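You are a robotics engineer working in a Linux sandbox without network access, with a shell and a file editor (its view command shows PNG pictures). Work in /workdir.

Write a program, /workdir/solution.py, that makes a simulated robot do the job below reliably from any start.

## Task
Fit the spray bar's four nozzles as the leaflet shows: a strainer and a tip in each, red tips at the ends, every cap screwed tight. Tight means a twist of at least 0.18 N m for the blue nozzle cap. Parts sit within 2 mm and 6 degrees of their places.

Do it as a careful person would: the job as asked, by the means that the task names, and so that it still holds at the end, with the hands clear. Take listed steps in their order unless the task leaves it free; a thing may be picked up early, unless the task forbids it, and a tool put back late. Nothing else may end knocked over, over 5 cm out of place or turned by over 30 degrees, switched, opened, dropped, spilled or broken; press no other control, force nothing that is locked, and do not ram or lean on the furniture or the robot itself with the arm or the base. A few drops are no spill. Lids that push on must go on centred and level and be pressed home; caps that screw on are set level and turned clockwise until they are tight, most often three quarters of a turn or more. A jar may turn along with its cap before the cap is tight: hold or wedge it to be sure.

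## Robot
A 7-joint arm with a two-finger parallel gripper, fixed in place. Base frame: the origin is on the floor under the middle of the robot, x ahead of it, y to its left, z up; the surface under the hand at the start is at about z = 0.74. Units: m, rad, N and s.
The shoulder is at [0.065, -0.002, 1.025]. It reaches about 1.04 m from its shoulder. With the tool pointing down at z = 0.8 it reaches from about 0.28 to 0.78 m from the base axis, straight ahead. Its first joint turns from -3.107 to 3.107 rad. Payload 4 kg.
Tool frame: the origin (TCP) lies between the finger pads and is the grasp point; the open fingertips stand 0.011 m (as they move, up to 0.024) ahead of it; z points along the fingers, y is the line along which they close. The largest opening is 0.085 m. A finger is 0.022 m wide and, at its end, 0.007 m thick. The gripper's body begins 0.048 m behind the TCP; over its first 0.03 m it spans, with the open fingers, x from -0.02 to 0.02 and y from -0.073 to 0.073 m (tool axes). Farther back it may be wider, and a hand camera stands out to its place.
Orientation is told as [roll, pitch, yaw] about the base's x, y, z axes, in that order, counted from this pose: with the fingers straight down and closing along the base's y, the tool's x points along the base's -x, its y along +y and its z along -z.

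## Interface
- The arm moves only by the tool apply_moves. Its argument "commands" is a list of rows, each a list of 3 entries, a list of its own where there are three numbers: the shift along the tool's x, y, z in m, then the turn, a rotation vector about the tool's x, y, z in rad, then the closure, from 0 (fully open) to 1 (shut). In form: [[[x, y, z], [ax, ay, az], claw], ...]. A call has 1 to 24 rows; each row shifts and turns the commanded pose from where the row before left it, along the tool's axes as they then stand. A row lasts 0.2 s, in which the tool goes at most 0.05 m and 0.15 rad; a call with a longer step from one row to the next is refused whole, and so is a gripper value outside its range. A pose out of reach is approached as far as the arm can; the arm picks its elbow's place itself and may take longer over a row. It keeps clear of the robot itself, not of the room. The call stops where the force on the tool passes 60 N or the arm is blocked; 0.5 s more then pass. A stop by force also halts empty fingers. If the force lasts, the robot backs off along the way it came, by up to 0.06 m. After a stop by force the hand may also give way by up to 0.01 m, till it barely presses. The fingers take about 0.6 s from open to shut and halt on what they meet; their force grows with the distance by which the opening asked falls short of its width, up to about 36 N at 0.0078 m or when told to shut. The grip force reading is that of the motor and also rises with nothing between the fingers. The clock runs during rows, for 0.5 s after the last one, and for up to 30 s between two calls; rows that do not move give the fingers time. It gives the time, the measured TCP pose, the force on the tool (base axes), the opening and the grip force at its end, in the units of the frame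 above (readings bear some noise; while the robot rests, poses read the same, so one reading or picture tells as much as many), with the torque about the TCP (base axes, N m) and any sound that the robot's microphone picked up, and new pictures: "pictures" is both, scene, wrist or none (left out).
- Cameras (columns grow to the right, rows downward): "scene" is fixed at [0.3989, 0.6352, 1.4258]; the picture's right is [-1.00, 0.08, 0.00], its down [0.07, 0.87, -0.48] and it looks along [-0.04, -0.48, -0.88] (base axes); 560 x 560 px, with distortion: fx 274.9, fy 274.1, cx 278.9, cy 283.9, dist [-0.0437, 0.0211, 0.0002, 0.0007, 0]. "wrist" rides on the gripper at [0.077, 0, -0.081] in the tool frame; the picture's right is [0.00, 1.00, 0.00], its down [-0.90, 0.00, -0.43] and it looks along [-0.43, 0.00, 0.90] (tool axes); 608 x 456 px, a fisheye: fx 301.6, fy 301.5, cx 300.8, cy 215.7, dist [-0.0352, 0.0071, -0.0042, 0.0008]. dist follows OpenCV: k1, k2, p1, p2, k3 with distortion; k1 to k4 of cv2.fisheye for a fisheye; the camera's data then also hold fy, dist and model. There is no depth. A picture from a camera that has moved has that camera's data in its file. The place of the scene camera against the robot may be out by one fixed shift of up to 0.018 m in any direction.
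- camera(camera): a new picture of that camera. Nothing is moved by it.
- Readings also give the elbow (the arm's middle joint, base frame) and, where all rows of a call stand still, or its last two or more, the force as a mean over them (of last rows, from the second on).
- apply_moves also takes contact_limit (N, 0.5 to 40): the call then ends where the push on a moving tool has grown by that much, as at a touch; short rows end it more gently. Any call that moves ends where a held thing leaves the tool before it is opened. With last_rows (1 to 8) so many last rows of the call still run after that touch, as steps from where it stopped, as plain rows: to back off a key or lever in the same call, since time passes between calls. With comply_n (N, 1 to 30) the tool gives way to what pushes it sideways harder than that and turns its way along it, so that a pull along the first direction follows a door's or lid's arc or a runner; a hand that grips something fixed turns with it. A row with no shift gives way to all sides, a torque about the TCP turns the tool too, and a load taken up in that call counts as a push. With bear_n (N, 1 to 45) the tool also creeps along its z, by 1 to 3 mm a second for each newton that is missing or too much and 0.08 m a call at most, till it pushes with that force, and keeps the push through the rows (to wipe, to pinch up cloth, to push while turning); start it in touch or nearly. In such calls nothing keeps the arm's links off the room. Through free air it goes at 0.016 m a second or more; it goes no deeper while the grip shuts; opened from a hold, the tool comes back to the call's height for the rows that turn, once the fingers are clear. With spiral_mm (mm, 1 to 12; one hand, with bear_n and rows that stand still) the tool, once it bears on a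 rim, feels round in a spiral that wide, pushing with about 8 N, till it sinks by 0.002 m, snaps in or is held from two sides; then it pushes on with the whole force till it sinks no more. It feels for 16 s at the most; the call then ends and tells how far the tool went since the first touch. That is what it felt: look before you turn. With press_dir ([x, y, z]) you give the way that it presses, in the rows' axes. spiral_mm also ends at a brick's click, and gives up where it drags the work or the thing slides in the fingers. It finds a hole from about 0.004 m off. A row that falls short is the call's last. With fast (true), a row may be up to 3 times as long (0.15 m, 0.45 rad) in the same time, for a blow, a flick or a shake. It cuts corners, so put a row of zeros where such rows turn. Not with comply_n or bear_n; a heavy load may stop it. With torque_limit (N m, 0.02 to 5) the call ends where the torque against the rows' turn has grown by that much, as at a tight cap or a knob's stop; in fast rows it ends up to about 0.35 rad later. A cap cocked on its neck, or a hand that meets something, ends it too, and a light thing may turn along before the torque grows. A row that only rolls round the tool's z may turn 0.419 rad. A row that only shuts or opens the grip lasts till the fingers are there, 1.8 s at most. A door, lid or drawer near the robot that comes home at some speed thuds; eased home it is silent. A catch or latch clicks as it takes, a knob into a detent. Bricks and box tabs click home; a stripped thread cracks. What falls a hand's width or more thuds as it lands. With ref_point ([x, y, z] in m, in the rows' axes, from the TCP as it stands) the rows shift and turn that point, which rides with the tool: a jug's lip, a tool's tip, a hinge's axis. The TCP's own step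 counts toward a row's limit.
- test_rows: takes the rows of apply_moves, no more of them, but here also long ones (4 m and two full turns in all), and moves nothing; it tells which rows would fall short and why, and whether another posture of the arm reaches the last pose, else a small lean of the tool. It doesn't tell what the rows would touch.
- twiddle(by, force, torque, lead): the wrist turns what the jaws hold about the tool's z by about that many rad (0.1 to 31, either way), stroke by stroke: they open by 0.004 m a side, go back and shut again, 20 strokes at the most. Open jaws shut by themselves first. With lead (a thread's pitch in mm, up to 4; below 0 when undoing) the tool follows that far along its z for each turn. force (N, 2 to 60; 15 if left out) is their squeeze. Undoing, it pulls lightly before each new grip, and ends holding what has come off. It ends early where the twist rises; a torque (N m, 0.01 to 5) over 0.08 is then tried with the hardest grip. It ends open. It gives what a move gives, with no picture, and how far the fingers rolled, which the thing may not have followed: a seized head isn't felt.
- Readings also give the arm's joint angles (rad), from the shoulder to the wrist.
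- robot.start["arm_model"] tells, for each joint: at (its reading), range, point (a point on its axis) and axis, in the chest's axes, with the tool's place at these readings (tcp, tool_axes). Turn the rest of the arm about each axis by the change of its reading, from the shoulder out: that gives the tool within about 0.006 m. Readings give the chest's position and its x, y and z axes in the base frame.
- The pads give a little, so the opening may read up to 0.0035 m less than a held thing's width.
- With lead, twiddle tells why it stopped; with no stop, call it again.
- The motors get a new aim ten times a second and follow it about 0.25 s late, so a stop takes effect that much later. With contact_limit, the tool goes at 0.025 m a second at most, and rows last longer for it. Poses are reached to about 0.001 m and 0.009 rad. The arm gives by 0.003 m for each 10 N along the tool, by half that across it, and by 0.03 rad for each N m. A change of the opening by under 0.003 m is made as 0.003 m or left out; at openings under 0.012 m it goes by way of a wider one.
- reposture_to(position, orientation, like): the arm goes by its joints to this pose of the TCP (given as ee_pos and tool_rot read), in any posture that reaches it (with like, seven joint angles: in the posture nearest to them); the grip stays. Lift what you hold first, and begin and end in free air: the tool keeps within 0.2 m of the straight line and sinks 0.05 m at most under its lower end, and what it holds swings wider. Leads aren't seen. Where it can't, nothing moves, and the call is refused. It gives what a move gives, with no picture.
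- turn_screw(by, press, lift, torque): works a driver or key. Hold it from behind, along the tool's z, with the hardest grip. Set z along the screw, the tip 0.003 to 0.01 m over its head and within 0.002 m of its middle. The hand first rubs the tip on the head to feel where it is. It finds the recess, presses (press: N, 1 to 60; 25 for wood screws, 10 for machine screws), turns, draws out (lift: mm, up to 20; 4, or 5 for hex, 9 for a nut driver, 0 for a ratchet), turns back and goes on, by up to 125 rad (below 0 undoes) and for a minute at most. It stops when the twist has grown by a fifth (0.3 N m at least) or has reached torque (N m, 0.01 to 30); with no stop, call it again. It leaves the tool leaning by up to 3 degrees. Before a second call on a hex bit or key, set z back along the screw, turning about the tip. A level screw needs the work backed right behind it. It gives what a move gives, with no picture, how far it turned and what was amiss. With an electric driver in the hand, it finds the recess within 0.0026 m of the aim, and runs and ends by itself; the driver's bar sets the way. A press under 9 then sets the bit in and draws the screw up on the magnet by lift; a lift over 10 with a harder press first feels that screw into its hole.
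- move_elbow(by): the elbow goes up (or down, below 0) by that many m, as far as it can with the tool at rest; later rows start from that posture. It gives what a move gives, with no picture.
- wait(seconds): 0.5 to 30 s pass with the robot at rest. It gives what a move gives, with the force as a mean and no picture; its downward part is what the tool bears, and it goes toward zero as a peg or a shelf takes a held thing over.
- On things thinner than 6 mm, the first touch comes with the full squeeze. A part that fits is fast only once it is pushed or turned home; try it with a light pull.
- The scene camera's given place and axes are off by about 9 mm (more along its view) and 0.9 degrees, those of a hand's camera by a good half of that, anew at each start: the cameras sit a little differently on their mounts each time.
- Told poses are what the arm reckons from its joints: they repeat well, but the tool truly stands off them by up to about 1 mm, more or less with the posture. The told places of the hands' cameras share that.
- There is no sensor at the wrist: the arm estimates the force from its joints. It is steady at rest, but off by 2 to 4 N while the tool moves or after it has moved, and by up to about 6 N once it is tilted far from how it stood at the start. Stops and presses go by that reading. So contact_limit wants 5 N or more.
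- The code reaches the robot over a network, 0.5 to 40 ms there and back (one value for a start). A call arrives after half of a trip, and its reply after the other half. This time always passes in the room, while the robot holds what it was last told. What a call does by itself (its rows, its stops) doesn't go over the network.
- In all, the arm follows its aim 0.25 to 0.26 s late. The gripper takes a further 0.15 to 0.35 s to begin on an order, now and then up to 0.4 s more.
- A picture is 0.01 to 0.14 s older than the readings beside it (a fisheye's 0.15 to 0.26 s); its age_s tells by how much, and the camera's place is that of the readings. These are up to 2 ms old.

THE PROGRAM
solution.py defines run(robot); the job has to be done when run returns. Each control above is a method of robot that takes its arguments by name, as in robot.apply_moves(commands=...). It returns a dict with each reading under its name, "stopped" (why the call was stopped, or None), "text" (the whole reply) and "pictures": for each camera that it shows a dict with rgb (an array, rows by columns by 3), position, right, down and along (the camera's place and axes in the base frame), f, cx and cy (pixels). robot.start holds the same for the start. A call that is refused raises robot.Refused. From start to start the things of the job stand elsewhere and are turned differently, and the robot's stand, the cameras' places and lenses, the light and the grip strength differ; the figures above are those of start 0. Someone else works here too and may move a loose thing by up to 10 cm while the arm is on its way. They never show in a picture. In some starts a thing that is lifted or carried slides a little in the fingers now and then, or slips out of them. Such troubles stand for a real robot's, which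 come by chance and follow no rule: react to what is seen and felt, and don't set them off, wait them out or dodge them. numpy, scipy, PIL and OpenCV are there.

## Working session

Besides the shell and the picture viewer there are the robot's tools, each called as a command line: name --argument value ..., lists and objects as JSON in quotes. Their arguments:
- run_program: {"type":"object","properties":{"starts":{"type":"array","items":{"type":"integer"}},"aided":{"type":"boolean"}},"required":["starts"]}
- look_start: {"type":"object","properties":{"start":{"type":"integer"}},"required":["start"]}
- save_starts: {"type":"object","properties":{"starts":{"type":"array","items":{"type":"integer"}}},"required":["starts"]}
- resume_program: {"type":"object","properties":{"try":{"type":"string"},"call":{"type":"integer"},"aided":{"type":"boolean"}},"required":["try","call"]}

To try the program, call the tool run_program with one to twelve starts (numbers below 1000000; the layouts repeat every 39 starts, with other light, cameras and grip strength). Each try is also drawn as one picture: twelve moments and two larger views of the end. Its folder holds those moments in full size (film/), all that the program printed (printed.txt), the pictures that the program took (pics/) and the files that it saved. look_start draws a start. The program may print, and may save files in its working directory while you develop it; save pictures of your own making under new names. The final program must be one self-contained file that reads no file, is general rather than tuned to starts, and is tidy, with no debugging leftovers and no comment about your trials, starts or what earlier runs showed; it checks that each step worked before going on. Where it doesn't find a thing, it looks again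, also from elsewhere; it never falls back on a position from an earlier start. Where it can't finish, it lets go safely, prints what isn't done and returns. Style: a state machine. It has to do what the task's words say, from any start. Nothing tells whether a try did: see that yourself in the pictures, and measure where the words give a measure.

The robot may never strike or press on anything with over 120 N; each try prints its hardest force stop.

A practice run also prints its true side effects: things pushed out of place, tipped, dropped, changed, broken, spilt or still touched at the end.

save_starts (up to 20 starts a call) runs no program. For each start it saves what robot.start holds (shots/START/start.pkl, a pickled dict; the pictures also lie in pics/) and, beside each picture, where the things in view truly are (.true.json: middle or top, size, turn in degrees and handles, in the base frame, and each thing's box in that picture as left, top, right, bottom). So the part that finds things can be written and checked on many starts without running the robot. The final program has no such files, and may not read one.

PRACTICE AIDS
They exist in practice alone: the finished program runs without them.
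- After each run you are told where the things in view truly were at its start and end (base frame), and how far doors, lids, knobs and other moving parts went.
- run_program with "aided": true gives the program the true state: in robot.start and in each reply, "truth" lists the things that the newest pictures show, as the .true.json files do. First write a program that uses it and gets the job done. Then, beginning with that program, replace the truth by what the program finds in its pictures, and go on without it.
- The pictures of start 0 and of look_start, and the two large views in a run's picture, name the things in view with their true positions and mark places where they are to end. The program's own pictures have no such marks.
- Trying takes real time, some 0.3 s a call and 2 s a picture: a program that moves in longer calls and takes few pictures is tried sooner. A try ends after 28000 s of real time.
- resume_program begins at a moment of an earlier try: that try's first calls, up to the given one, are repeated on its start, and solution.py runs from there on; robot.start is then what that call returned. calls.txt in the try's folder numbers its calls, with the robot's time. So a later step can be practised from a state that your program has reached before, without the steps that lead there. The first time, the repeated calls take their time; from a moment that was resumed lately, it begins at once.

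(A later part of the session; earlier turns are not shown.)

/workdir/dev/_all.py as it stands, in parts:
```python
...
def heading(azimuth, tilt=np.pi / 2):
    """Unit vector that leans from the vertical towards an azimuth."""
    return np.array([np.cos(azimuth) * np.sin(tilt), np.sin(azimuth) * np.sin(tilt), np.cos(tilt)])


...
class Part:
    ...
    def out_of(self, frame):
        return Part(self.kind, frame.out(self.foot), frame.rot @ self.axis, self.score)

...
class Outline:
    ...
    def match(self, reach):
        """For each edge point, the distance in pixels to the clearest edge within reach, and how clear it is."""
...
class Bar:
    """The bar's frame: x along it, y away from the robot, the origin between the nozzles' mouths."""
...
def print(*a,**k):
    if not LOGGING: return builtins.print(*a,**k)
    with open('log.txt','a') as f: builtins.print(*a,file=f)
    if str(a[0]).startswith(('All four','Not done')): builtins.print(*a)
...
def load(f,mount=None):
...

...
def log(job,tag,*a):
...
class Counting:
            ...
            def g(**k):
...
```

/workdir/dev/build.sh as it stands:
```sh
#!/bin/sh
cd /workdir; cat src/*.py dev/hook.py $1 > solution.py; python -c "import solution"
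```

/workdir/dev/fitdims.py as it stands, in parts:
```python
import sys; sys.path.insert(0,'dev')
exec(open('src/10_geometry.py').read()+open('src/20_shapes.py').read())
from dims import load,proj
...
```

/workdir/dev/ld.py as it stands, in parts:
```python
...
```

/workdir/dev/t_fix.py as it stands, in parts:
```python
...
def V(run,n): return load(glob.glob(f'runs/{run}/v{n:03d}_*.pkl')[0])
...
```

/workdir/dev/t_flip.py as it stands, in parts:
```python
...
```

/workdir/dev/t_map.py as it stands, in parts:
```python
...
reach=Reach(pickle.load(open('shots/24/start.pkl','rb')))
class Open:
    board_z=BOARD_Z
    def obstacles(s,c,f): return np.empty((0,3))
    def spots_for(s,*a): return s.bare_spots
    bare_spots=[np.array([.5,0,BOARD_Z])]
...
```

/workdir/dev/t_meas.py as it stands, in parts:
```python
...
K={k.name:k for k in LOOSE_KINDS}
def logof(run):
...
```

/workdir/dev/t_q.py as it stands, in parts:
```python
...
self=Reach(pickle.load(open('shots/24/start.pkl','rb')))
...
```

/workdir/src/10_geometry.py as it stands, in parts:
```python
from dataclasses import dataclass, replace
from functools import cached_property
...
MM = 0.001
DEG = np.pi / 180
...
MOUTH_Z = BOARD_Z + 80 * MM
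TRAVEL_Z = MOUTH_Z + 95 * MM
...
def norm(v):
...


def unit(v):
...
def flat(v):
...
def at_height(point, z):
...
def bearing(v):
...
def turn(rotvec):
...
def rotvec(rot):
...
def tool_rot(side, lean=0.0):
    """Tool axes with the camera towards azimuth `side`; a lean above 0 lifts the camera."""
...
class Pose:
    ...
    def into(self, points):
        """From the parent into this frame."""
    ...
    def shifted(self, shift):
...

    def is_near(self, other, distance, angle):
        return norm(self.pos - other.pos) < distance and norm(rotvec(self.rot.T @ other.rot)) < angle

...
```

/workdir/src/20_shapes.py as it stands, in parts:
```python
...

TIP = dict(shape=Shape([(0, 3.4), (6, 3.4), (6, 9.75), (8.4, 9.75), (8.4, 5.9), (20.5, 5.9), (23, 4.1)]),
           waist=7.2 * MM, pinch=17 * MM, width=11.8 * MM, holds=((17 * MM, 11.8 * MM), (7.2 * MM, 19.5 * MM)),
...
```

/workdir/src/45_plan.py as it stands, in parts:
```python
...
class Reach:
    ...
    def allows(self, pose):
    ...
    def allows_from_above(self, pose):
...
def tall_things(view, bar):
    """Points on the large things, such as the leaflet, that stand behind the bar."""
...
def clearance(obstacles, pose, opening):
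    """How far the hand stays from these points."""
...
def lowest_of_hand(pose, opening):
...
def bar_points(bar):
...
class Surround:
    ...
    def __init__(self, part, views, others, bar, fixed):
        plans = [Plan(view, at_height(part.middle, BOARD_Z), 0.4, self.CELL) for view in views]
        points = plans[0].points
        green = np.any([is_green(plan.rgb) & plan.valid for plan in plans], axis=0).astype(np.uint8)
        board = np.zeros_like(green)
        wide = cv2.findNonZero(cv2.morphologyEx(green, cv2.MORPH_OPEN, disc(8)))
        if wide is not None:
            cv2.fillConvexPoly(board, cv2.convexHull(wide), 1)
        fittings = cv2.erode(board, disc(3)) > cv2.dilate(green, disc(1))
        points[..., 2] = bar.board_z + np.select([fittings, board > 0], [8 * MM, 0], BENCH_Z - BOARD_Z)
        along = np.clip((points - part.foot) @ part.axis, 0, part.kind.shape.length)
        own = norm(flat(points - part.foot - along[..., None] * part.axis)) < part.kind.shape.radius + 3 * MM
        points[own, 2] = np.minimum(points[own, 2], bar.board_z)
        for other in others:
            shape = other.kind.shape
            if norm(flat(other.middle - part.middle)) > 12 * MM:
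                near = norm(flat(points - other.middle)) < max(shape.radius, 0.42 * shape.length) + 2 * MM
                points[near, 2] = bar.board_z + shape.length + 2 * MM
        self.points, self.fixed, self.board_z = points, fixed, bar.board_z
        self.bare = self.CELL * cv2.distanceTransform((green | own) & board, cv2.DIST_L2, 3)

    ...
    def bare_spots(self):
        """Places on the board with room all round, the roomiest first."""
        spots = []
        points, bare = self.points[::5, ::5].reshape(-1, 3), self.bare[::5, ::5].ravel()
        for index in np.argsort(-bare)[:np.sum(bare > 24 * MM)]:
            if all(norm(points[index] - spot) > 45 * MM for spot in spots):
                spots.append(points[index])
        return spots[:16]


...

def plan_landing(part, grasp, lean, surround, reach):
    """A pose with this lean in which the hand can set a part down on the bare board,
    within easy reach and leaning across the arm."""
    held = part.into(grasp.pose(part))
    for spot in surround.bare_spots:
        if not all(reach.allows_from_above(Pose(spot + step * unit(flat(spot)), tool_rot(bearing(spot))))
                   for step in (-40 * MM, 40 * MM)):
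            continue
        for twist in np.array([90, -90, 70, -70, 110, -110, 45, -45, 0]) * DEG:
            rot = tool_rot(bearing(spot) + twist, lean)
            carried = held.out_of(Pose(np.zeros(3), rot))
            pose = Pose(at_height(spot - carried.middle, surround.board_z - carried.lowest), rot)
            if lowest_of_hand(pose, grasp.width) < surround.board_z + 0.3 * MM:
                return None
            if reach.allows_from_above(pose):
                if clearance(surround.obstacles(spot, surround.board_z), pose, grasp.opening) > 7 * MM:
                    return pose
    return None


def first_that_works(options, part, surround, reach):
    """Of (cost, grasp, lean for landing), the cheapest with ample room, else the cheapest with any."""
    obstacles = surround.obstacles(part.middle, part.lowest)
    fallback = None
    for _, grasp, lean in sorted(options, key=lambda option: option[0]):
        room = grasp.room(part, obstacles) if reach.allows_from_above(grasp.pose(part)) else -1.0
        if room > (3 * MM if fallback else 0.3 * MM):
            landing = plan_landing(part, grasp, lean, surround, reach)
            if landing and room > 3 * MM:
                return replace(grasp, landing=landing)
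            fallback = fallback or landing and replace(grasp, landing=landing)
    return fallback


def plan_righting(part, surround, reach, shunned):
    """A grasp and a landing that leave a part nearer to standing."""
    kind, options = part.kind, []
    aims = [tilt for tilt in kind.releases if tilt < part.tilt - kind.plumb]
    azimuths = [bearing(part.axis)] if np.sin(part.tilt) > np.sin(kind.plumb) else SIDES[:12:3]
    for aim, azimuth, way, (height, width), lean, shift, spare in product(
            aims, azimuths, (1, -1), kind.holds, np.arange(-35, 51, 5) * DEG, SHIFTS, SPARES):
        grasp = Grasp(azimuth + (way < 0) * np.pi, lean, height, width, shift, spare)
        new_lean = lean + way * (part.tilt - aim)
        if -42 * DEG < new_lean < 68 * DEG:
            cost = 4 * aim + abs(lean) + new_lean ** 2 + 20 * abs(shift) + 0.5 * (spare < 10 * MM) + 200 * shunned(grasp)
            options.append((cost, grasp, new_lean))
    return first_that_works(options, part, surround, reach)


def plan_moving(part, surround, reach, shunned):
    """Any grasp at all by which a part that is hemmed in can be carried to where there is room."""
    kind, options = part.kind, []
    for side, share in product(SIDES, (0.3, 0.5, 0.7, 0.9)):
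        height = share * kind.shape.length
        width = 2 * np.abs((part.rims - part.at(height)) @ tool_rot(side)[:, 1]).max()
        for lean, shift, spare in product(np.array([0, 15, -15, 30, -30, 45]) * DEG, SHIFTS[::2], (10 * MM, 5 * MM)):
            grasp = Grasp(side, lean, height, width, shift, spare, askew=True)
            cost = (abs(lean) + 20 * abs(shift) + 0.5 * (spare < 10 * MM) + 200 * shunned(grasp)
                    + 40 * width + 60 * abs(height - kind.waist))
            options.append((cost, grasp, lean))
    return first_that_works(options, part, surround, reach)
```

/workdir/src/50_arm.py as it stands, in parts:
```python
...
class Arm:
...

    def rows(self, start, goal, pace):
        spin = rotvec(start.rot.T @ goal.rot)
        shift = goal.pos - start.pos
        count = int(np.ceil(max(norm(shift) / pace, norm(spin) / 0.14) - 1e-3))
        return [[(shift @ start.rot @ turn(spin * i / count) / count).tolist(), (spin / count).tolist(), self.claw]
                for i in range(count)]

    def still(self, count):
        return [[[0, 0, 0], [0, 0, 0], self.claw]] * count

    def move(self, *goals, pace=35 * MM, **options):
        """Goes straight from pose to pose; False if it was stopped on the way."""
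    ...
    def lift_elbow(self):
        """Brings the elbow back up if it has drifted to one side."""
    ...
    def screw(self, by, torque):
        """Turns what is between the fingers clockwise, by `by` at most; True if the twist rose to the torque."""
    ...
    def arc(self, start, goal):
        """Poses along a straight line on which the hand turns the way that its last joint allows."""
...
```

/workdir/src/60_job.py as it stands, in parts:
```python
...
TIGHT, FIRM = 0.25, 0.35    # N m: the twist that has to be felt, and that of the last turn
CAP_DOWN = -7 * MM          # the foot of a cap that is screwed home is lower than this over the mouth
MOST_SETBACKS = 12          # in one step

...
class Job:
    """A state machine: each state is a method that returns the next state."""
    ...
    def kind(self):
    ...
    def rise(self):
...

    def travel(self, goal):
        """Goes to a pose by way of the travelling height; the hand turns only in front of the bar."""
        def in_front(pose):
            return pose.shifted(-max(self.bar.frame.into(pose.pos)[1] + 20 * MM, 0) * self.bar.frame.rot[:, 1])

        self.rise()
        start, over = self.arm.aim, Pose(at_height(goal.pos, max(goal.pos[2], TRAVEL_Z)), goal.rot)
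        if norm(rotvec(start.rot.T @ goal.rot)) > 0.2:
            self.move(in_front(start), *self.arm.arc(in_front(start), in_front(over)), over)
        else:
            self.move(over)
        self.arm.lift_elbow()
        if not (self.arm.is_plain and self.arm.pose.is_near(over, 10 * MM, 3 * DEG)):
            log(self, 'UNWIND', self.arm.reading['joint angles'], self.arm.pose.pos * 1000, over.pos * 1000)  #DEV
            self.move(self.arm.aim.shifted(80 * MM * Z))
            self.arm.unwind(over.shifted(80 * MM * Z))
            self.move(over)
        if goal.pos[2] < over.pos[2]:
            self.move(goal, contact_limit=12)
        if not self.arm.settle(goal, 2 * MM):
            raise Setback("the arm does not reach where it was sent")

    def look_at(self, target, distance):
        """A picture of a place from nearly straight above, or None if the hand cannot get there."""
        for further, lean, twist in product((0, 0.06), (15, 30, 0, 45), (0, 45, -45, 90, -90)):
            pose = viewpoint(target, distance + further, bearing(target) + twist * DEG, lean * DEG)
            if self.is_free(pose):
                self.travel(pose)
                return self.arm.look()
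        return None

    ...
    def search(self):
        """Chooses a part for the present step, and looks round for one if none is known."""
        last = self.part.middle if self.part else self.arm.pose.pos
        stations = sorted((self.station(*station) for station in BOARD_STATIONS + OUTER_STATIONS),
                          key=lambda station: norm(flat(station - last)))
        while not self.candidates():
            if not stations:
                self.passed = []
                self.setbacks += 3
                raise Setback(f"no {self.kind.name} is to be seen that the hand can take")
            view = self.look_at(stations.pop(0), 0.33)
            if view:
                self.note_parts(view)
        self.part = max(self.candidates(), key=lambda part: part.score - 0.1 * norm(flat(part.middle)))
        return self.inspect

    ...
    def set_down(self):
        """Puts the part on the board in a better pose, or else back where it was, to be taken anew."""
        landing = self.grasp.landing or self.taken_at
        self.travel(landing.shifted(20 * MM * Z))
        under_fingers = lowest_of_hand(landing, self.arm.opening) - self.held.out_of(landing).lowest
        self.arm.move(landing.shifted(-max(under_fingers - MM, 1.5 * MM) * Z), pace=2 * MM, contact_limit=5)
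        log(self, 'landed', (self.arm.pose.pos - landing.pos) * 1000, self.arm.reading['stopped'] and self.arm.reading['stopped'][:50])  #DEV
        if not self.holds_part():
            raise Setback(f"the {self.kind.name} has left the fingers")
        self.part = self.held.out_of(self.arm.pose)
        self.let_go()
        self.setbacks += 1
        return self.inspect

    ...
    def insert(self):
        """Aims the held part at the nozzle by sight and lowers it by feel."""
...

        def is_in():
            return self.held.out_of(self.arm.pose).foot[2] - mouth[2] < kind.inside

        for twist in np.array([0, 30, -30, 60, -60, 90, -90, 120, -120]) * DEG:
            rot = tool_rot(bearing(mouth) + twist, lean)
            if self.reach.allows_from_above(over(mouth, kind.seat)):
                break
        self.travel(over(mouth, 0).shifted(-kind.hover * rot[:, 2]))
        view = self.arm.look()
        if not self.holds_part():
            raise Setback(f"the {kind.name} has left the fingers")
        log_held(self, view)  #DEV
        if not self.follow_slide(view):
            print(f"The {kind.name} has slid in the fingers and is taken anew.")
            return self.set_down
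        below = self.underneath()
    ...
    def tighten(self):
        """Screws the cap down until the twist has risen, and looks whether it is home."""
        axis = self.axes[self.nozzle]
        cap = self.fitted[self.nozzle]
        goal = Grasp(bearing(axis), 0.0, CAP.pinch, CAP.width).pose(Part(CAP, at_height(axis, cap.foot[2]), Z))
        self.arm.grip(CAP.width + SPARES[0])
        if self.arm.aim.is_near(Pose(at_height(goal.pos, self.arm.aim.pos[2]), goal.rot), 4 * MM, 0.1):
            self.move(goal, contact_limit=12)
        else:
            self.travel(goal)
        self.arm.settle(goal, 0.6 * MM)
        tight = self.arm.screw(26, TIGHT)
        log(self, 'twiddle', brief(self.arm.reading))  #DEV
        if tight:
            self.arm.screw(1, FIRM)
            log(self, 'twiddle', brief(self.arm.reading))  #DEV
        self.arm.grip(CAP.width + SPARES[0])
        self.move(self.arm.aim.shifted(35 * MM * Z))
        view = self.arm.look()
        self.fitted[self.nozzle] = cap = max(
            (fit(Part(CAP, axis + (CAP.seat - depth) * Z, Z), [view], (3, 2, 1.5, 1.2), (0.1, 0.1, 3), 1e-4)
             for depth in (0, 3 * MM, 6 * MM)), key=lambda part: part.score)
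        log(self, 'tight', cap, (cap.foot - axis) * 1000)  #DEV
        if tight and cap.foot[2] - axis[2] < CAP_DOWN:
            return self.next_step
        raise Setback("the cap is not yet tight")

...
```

View /workdir/dev/v/a.png

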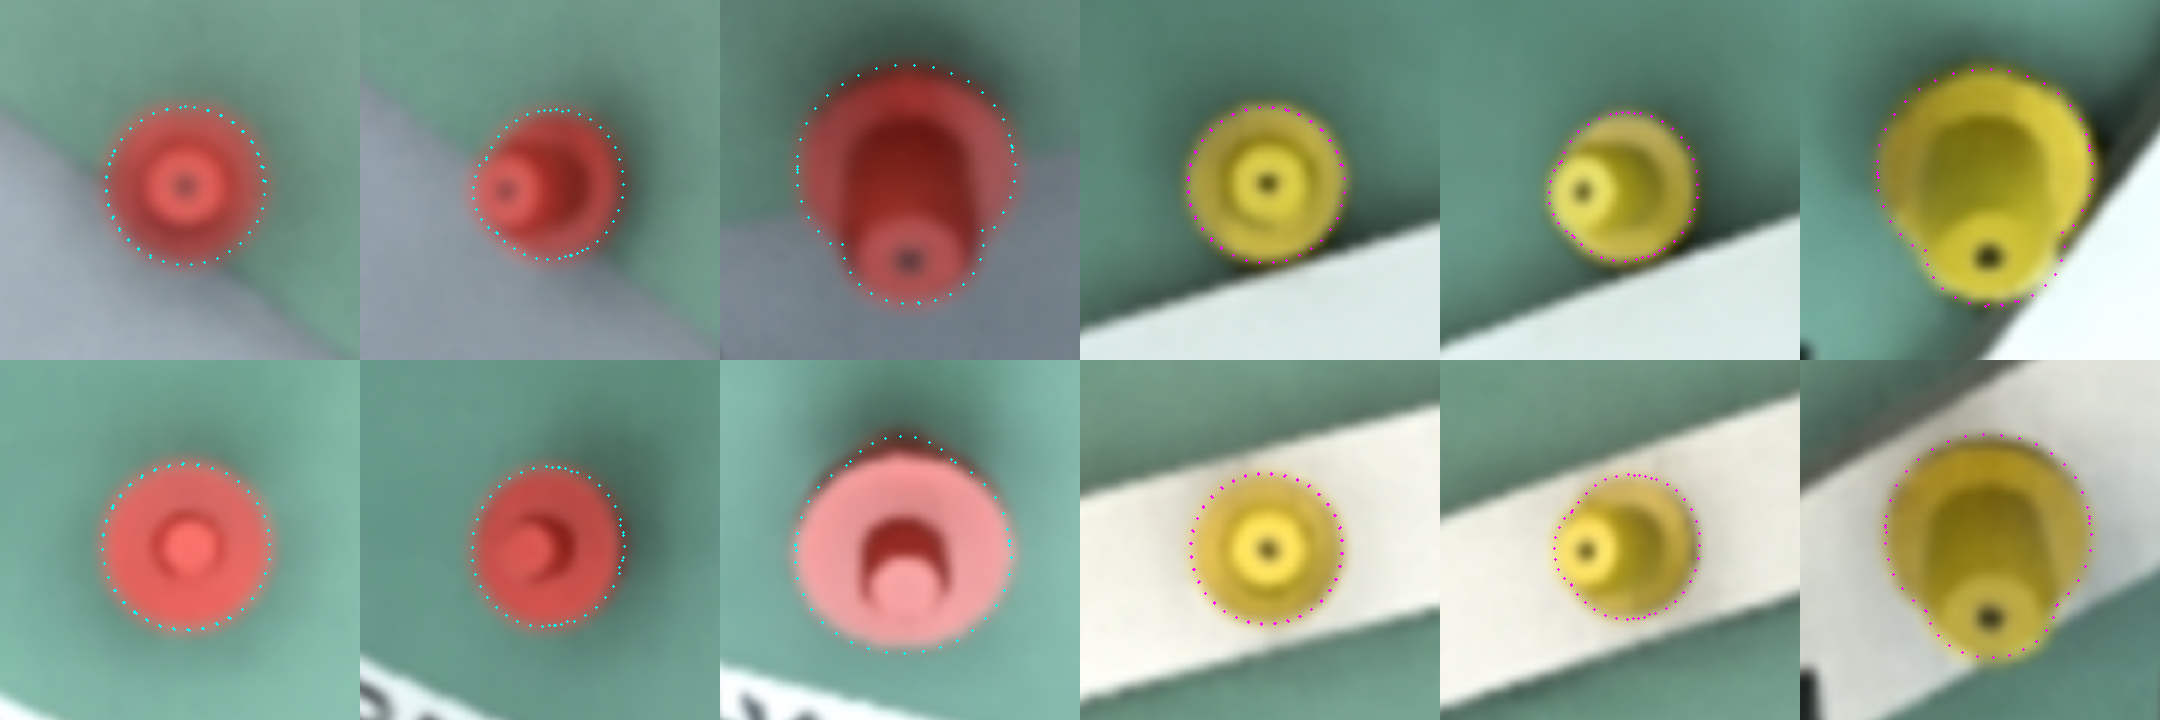

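```bash
cd /workdir && sed -i 's/(20.5, 5.9), (23, 4.1)\]),/(20.5, 5.9), (23, 4.1)], top_hole=1.3),/' src/20_shapes.py && python dev/t_flip.py && time OMP_NUM_THREADS=1 python dev/t_meas.py '01[34]_start*'
```

```text
013_start4 44 [(np.float64(0.94), np.float64(0.94), 0, np.float64(745.7)), (np.float64(0.69), np.float64(0.93), 178, np.float64(737.8)), (np.float64(0.63), np.float64(0.67), 20, np.float64(743.2)), (np.float64(0.6), np.float64(0.65), 19, np.float64(743.0)), (np.float64(0.54), np.float64(0.61), 19, np.float64(742.3)), (np.float64(0.38), np.float64(0.49), 26, np.float64(740.7))]
   hover 0.9096278894618082 0.6850669645316567
014_start10 52 [(np.float64(0.92), np.float64(0.92), 0, np.float64(746.9)), (np.float64(0.7), np.float64(0.92), 179, np.float64(739.4)), (np.float64(0.58), np.float64(0.59), 37, np.float64(747.9)), (np.float64(0.57), np.float64(0.58), 37, np.float64(747.7)), (np.float64(0.53), np.float64(0.53), 38, np.float64(747.0)), (np.float64(0.5), np.float64(0.5), 42, np.float64(745.0))]
   hover 0.8874450333406888 0.679854485236247
014_start10 58 [(np.float64(0.91), np.float64(0.97), 178, np.float64(747.1)), (np.float64(0.48), np.float64(0.51), 135, np.float64(748.7)), (np.float64(0.46), np.float64(0.51), 133, np.float64(749.1)), (np.float64(0.45), np.float64(0.49), 132, np.float64(749.1)), (np.float64(0.38), np.float64(0.44), 130, np.float64(749.6)), (np.float64(0.02), np.float64(0.2), 109, np.float64(757.4))]
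   hover 0.8922684788399149 0.4854669924083181
014_start24 42 [(np.float64(0.91), np.float64(0.91), 1, np.float64(747.4)), (np.float64(0.7), np.float64(0.9), 177, np.float64(740.0)), (np.float64(0.69), np.float64(0.69), 24, np.float64(747.4)), (np.float64(0.64), np.float64(0.64), 33, np.float64(745.9)), (np.float64(0.63), np.float64(0.63), 34, np.float64(746.0)), (np.float64(0.61), np.float64(0.63), 27, np.float64(748.2))]
   hover 0.8664728583056868 0.6447158673229455
339
013_start31 76 cap 0 0 2.6 0.35
014_start10 58 red tip 180 180 1.8 0.43
014_start10 61 red tip 180 180 2.1 0.38
014_start10 64 red tip 180 180 1.9 0.39
014_start10 67 red tip 180 180 1.9 0.44
014_start10 70 red tip 180 180 1.8 0.4
014_start10 73 red tip 180 180 1.9 0.36
014_start9 50 strainer 180 180 1.0 0.72
real	2m15.807s
user	4m21.070s
sys	0m2.164s
```

```bash
cd /workdir && python - <<'E'
def sub(f,a,b):
    s=open(f).read(); assert s.count(a)==1,(f,a,s.count(a)); open(f,'w').write(s.replace(a,b))
P='src/45_plan.py'; J='src/60_job.py'
sub(P,'''        self.points, self.fixed, self.board_z = points, fixed, bar.board_z
''','''        self.points, self.fixed, self.bar, self.centre = points, fixed, bar, part.middle
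''')
sub(P,'''        """Places on the board with room all round, the roomiest first."""
        spots = []
        points, bare = self.points[::5, ::5].reshape(-1, 3), self.bare[::5, ::5].ravel()
        for index in np.argsort(-bare)[:np.sum(bare > 24 * MM)]:
            if all(norm(points[index] - spot) > 45 * MM for spot in spots):
                spots.append(points[index])
        return spots[:16]
''','''        """Places on the board with room all round; first those that are roomy, near,
        within easy reach and well back from the bench's front edge."""
        spots = []
        points, bare = self.points[::5, ::5].reshape(-1, 3), self.bare[::5, ::5].ravel()
        points, bare = points[bare > 24 * MM], bare[bare > 24 * MM]
        cost = (0.5 * norm(points - self.centre) - 6 * np.minimum(bare, 45 * MM)
                + 2 * np.maximum(np.abs(norm(flat(points)) - 0.5) - 0.1, 0)
                + 3 * np.maximum(-0.1 - self.bar.frame.into(points)[:, 1], 0))
        for point in points[np.argsort(cost)]:
            if len(spots) < 20 and all(norm(point - spot) > 35 * MM for spot in spots):
                spots.append(point)
        return spots
''')
s=open(P).read(); i=s.index('def plan_landing'); j=s.index('def plan_righting')
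s=s[:i]+'''def plan_landing(part, grasp, lean, surround, reach):
    """A pose with this lean in which the hand can set a part down on the bare board, so that it
    can be taken again: within easy reach, and not pointing back at the robot."""
    held, floor = part.into(grasp.pose(part)), surround.bar.board_z
    for spot in surround.bare_spots:
        outward = unit(flat(spot))
        if not all(reach.allows_from_above(Pose(spot + step * outward, tool_rot(bearing(spot))))
                   for step in (-40 * MM, 40 * MM)):
            continue
        for twist in np.array([90, -90, 70, -70, 110, -110, 45, -45, 0, 130, -130]) * DEG:
            rot = tool_rot(bearing(spot) + twist, lean)
            carried = held.out_of(Pose(np.zeros(3), rot))
            pose = Pose(at_height(spot - carried.middle, floor - carried.lowest), rot)
            if (carried.axis @ outward > -0.25 and reach.allows_from_above(pose)
                    and clearance(surround.obstacles(spot, floor), pose, grasp.opening) > 7 * MM):
                return pose
    return None


def first_that_works(options, part, surround, reach):
    """Of (cost, grasp, lean for landing), the cheapest with ample room, else the cheapest with any."""
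    obstacles = surround.obstacles(part.middle, part.lowest)
    fallback, misses = None, Counter()
    for _, grasp, lean in sorted(options, key=lambda option: option[0]):
        pose, landing = grasp.pose(part), Pose(np.zeros(3), tool_rot(0, lean))
        if (misses[round(lean / (5 * DEG))] > 2 or not reach.allows_from_above(pose)
                or lowest_of_hand(landing, grasp.width) < part.into(pose).out_of(landing).lowest + 0.3 * MM):
            continue
        room = grasp.room(part, obstacles)
        if room > (3 * MM if fallback else 0.3 * MM):
            landing = plan_landing(part, grasp, lean, surround, reach)
            if landing is None:
                misses[round(lean / (5 * DEG))] += 1
            elif room > 3 * MM:
                return replace(grasp, landing=landing)
            else:
                fallback = replace(grasp, landing=landing)
    return fallback


'''+s[j:]
open(P,'w').write(s)
sub('src/10_geometry.py',"from dataclasses import","from collections import Counter\nfrom dataclasses import")

s=open(J).read(); i=s.index('    def travel(self, goal):'); j=s.index('        self.arm.lift_elbow()')
s=s[:i]+'''    def in_front(self, pose, margin):
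        """The same pose, drawn back if need be to stand this far in front of the bar's middle line."""
        return pose.shifted(-max(self.bar.frame.into(pose.pos)[1] + margin, 0) * self.bar.frame.rot[:, 1])

    def travel(self, goal):
        """Goes to a pose by way of the travelling height; the hand turns only in front of the bar."""
        self.rise()
        start, over = self.arm.aim, Pose(at_height(goal.pos, max(goal.pos[2], TRAVEL_Z)), goal.rot)
        if norm(rotvec(start.rot.T @ goal.rot)) > 0.2:
            start, end = self.in_front(start, 20 * MM), self.in_front(over, 20 * MM)
            self.move(start, *self.arm.arc(start, end), over)
        else:
            self.move(over)
'''+s[j:]
open(J,'w').write(s)
sub(J,'''    def look_at(self, target, distance):''','''    def carry(self, goal):
        """Takes the held part to a pose, low over the loose parts as far as the way is free."""
        def lifted(pose):
            lowest = min(lowest_of_hand(pose, self.arm.opening), self.held.out_of(pose).lowest)
            return pose.shifted((self.bar.board_z + height - lowest) * Z)

        def is_clear(pose):
            part = self.held.out_of(pose)
            near = self.fixed[norm(flat(self.fixed - part.middle)) < 28 * MM]
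            return (near[:, 2] < part.lowest - 8 * MM).all() and clearance(self.fixed, pose, self.arm.opening) > 12 * MM

        start, landing = self.arm.aim, self.held.out_of(goal).lowest < MOUTH_Z - 30 * MM
        for height, margin in product((42 * MM, 60 * MM), (-np.inf, 55 * MM, 75 * MM, 95 * MM)):
            first, last = self.in_front(start, margin), self.in_front(goal, margin)
            way = [lifted(pose) for pose in [start, first] + self.arm.arc(first, last) + [goal] * int(landing)]
            if (start.pos[2] < way[0].pos[2] and self.reach.allows(way[-1])
                    and all(is_clear(pose) for a, b in zip(way, way[1:]) for pose in a.towards(b, 12 * MM))):
                self.move(*way)
                log(self, 'carried', height, margin, self.arm.reading['joint angles'])  #DEV
                if landing and self.arm.pose.is_near(way[-1], 3 * MM, 2 * DEG):
                    return self.move(goal, contact_limit=12)
                break
        self.travel(goal)

    def look_at(self, target, distance):''')
sub('src/10_geometry.py','''    def is_near(self, other''','''    def towards(self, goal, pace):
        """Even steps from here to a goal, none longer than `pace` or than a row may turn."""
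        shift, spin = goal.pos - self.pos, rotvec(self.rot.T @ goal.rot)
        count = int(np.ceil(max(norm(shift) / pace, norm(spin) / 0.14) - 1e-3))
        return [Pose(self.pos + shift * step / count, self.rot @ turn(spin * step / count)) for step in range(1, count + 1)]

    def is_near(self, other''')
A='src/50_arm.py'
s=open(A).read(); i=s.index('    def rows(self'); j=s.index('    def still(')
s=s[:i]+'''    def rows(self, start, goal, pace):
        poses = [start] + start.towards(goal, pace)
        return [[a.into(b.pos).tolist(), rotvec(a.rot.T @ b.rot).tolist(), self.claw] for a, b in zip(poses, poses[1:])]

'''+s[j:]
open(A,'w').write(s)
sub(J,"        self.travel(landing.shifted(20 * MM * Z))","        self.carry(landing.shifted(20 * MM * Z))")
sub(J,"        self.travel(over(mouth, 0).shifted(-kind.hover * rot[:, 2]))","        self.carry(over(mouth, 0).shifted(-kind.hover * rot[:, 2]))")
sub(J,'''        if tight:
            self.arm.screw(1, FIRM)
''','''        if tight:
            tight = self.arm.screw(1, FIRM) or self.arm.screw(3, TIGHT)
''')
sub(J,"MOST_SETBACKS = 12 ","MOST_SETBACKS = 16 ")
sub(J,"self.setbacks += 3","self.setbacks += 4")
E
sed -i 's/    board_z=BOARD_Z/    bar=Bar(np.array([.5,.3,MOUTH_Z]),0)/' dev/t_map.py; python dev/t_fix.py | head -4; time python dev/t_map.py
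```

```text
013_start9 plan_righting None 0.1s
013_start9 plan_moving twist 124 lean 0 h 15.5 shift 0.0 spare 10 room 9.7 w 34.4 askew -100 land strainer foot [328.88 469.12 752.66] tilt 83.0 az 156 sc 0.00 0.8s
013_start24 plan_righting None 0.0s
013_start24 plan_moving twist -19 lean 0 h 27.9 shift 0.0 spare 10 room 25.0 w 19.9 askew -175 land strainer foot [206.22 400.79 753.17] tilt 83.0 az -34 sc 0.00 0.0s
red tip 42: 29:GGGG... 33:GGGG... 38:GGGGG.. 44:GGGGG.. 50:GGGGG.. 56:GGGGG.. 62:GGGGGG. 68:GGGGGGG 74:...GGGG 80:....GGG 86:.....GG 
red tip 107: 29:rrr.... 33:rrr.r.. 38:rrrrr.. 44:rrrrr.. 50:rrrrr.. 56:rrrrr.. 62:rrrrr.. 68:rrrrr.. 74:rrrrr.. 80:....r.. 86:.....r. 
strainer 83: 29:rrrr... 33:rrrr... 38:rrrrr.. 44:rrrrr.. 50:rrrrr.. 56:rrrrr.. 62:rrrrr.. 68:...rr.. 74:....r.. 80:....r.. 86:.....r. 
cap 90: 29:rrrr... 33:rrrr... 38:rrrrr.. 44:rrrrr.. 50:rrrrr.. 56:rrrrr.. 62:rrrrrr. 68:rrrrrr. 74:...rrrr 80:....rrr 86:.....rr 
cap 14: 29:rrrrrrr 33:rrrrrrr 38:rrrrrrr 44:rrrrrrr 50:rrrrrrr 56:rrrrrrr 62:rrrrrrr 68:rrrrrrr 74:rrrrrrr 80:rrr.rrr 86:rr...rr 
red tip 180: 29:r 33:r 38:r 44:r 50:r 56:r 62:r 68:r 74:r 80:r 86:r 
strainer 180: 29:r 33:r 38:r 44:r 50:r 56:r 62:r 68:r 74:r 80:r 86:r 
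cap 180: 29:r 33:r 38:r 44:r 50:r 56:r 62:r 68:r 74:r 80:r 86:r 
cap 0: 29:G 33:G 38:G 44:G 50:G 56:G 62:G 68:G 74:G 80:G 86:G 
red tip 0: 29:G 33:G 38:G 44:G 50:G 56:G 62:G 68:G 74:G 80:G 86:G 
strainer 0: 29:G 33:G 38:G 44:G 50:G 56:G 62:G 68:G 74:G 80:G 86:G 
real	0m21.912s
user	0m22.026s
sys	0m0.040s
```

```bash
cd /workdir && python - <<'E'
def sub(f,a,b):
    s=open(f).read(); assert s.count(a)==1,(f,a,s.count(a)); open(f,'w').write(s.replace(a,b))
P='src/45_plan.py'; J='src/60_job.py'
sub(J,'''            first, last = self.in_front(start, margin), self.in_front(goal, margin)
            way = [lifted(pose) for pose in [start, first] + self.arm.arc(first, last) + [goal] * int(landing)]
            if (start.pos[2] < way[0].pos[2] and self.reach.allows(way[-1])
                    and all(is_clear(pose) for a, b in zip(way, way[1:]) for pose in a.towards(b, 12 * MM))):
''','''            first, last = self.in_front(start, margin), self.in_front(goal, margin)
            corners = [lifted(pose) for pose in [start, first] + self.arm.arc(first, last) + [goal] * int(landing)]
            way = corners[:1] + [lifted(pose) for a, b in zip(corners, corners[1:]) for pose in a.towards(b, 30 * MM)]
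            if start.pos[2] < way[0].pos[2] and self.reach.allows(way[-1]) and all(map(is_clear, way)):
''')
sub(P,'''def plan_landing(part, grasp, lean, surround, reach):
    """A pose with this lean in which the hand can set a part down on the bare board, so that it
    can be taken again: within easy reach, and not pointing back at the robot."""
''','''def plan_landing(part, grasp, lean, surround, reach, suits):
    """A pose with this lean in which the hand can set a part down on the bare board, within easy
    reach and not pointing back at the robot; `suits` has the last word on the part as it would lie."""
''')
sub(P,'''                    and clearance(surround.obstacles(spot, floor), pose, grasp.opening) > 7 * MM):
''','''                    and clearance(surround.obstacles(spot, floor), pose, grasp.opening) > 7 * MM
                    and suits(held.out_of(pose))):
''')
sub(P,"def first_that_works(options, part, surround, reach):","def first_that_works(options, part, surround, reach, suits=lambda landed: True):")
sub(P,"landing = plan_landing(part, grasp, lean, surround, reach)","landing = plan_landing(part, grasp, lean, surround, reach, suits)")
sub(P,'''    """Any grasp at all by which a part that is hemmed in can be carried to where there is room."""
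    kind, options = part.kind, []
''','''    """Any grasp at all by which a part that is hemmed in can be carried to where it can be taken properly."""
    def suits(landed):
        return next(patience, None) is None or any(plan(landed, surround, reach, lambda grasp: 0)
                                                   for plan in (plan_grasp, plan_righting))

    kind, options, patience = part.kind, [], iter(range(25))
''')
sub(P,'''            options.append((cost, grasp, lean))
    return first_that_works(options, part, surround, reach)
''','''            options.append((cost, grasp, lean))
    return first_that_works(options, part, surround, reach, suits)
''')
E
python dev/t_fix.py | head -4; cat > dev/t_carry.py <<'E'
import sys; sys.path.insert(0,'dev')
from t_meas import *
class Fake:
    Refused=RuntimeError
    def __init__(s,st): s.start=st
for run in ('014_start7','014_start24','014_start14'):
    L=logof(run); m=re.match(r'   bar \[(.*?)\] (\S+)',[l for l in L if l.startswith('   bar')][0]); bar=Bar(np.array(m.group(1).split(),float)*MM,float(m.group(2))*DEG)
    job=Job(Fake(pickle.load(open(f'shots/{run.split("start")[1]}/start.pkl','rb')))); job.bar=bar; job.fixed=np.vstack([bar_points(bar),tall_things(V(run,2),bar)])
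    job.move=lambda *g,**k: print('   move',len(g),bar.frame.into(g[0].pos)*1e3,bar.frame.into(g[-1].pos)*1e3,end='')
    job.travel=lambda g: print(' travel')
    _all.log=lambda job,tag,*a: print(' ',a[:2],end='')
    for l in L:
        if l.startswith('=='): n=int(re.search(r' v(\d+) ',l).group(1)); head=l
        m=re.match(r'   gripped (.*?) foot \[(.*?)\] tilt (\S+) az (\S+) sc \S+ (\S+)',l)
        if m and float(m.group(3))>130 and os.path.exists(f'runs/{run}/v{n+2:03d}_gauge.pkl'):
            v=V(run,n+2); k=K[m.group(1)]; job.held=Part(k,np.array(m.group(2).split(),float)*MM,heading(float(m.group(4))*DEG,float(m.group(3))*DEG))
            job.arm.aim=v.tool; job.arm.reading=dict(job.arm.reading,width=v.opening,**{'joint angles':[0]*6+[v.tool.twist]})
            mouth=bar.mouths[int(head.split()[-2][-1])]; rot=tool_rot(bearing(mouth),np.arctan2(job.held.axis[0],-job.held.axis[2]))
            t=time.time(); print(head.split()[-2],end=''); job.carry(Pose(mouth-rot@job.held.foot-k.hover*rot[:,2],rot))
E
time python dev/t_carry.py
```

```text
013_start9 plan_righting None 0.1s
013_start9 plan_moving twist 124 lean 0 h 15.5 shift 0.0 spare 10 room 9.7 w 34.4 askew -100 land strainer foot [328.88 469.12 752.66] tilt 83.0 az 156 sc 0.00 0.9s
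013_start24 plan_righting None 0.0s
013_start24 plan_moving twist -19 lean 0 h 27.9 shift 0.0 spare 10 room 25.0 w 19.9 askew -175 land strainer foot [206.22 400.79 753.17] tilt 83.0 az -34 sc 0.00 0.1sTraceback (most recent call last):
  File "/workdir/dev/t_carry.py", line 11, in <module>
    _all.log=lambda job,tag,*a: print(' ',a[:2],end='')
    ^^^^
NameError: name '_all' is not defined. Did you mean: 'all'?

real	0m0.389s
user	0m0.501s
sys	0m0.048s
```

```bash
cd /workdir && sed -i '1a import ld; _all=ld._all' dev/t_carry.py && time python dev/t_carry.py
```

```text
strainer0   move 5 [-244.94  -76.09   11.56] [-135.24  -55.     11.58]  (0.042, 0.055) travel
strainer1   move 11 [-323.75  -74.86   11.04] [-45.33 -55.    11.04]  (0.042, 0.055) travel
strainer2   move 18 [-319.87   24.71   11.02] [ 45.5  -75.    11.03]  (0.042, 0.075) travel
strainer3 travel
tip0   move 6 [ -78.78 -180.49   -0.88] [-135.76  -55.     -0.87]  (0.042, 0.055) travel
tip1   move 6 [  42.62 -144.85   -0.49] [-44.24 -55.    -0.48]  (0.042, 0.055) travel
strainer0   move 16 [-219.51    8.55   11.16] [-135.46  -75.     11.18]  (0.042, 0.075) travel
strainer1   move 9 [-255.88 -100.59   11.94] [-44.74 -55.    11.95]  (0.042, 0.055) travel
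strainer2   move 14 [-337.14  -61.84   11.25] [ 45.14 -55.    11.27]  (0.042, 0.055) travel
strainer3   move 18 [-299.85   -9.33   11.26] [135.59 -55.    11.27]  (0.042, 0.055) travel
tip0   move 7 [  -4.66 -174.72   -1.3 ] [-134.71  -55.     -1.3 ]  (0.042, 0.055) travel
tip1   move 5 [  29.56 -120.69   -1.62] [-44.84 -55.    -1.62]  (0.042, 0.055) travel
tip2   move 7 [ 115.76 -145.24   -1.22] [ 44.94 -55.    -1.21]  (0.042, 0.055) travel
tip3   move 14 [252.28  15.5   -7.  ] [138.27 -55.    -1.55]  (0.042, 0.055) travel
cap0   move 16 [ 305.85 -101.55   -8.91] [-135.32  -55.     -8.92]  (0.042, 0.055) travel
cap1   move 15 [286.02 -28.65  -8.68] [-45.41 -75.    -8.68]  (0.042, 0.075) travel
cap2   move 15 [269.9   93.44  -7.86] [ 45.81 -75.    -7.84]  (0.042, 0.075) travel
cap3   move 12 [322.66  21.34  -9.51] [134.85 -75.    -9.48]  (0.042, 0.075) travel
strainer0   move 9 [-343.64  -48.44   11.48] [-135.14  -55.     11.49]  (0.042, 0.055) travel
strainer1   move 14 [-319.4    12.45   11.08] [-44.58 -55.    11.1 ]  (0.042, 0.055) travel
strainer2   move 11 [-245.34  -74.29   11.09] [ 44.7 -55.   11.1]  (0.042, 0.055) travel
strainer3   move 17 [-244.37  -10.08   11.15] [135.11 -75.    11.15]  (0.042, 0.075) travel
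tip0   move 7 [ -84.01 -212.34   -0.98] [-135.05  -55.     -0.97]  (0.042, 0.055) travel
tip1   move 7 [  -6.31 -200.08   -1.13] [-45.08 -55.    -1.12]  (0.042, 0.055) travel
tip2   move 6 [ 136.03 -171.55   -1.26] [ 45.14 -55.    -1.25]  (0.042, 0.055) travel
tip3   move 11 [-127.1 -114.7   -1.7] [135.4 -55.   -1.7]  (0.042, 0.055) travel
cap0   move 13 [197.52 -92.47  -8.6 ] [-135.35  -55.     -8.6 ]  (0.042, 0.055) travel
cap1   move 13 [ 305.93 -104.67   -8.79] [-44.92 -55.    -8.76]  (0.042, 0.055) travel
cap2 travel
cap3   move 14 [239.64  -5.63  -8.52] [134.91 -75.    -8.49]  (0.042, 0.075) travel
real	0m1.410s
user	0m1.518s
sys	0m0.048s
```

```bash
cd /workdir && dev/build.sh
```

```text
(no output)
```

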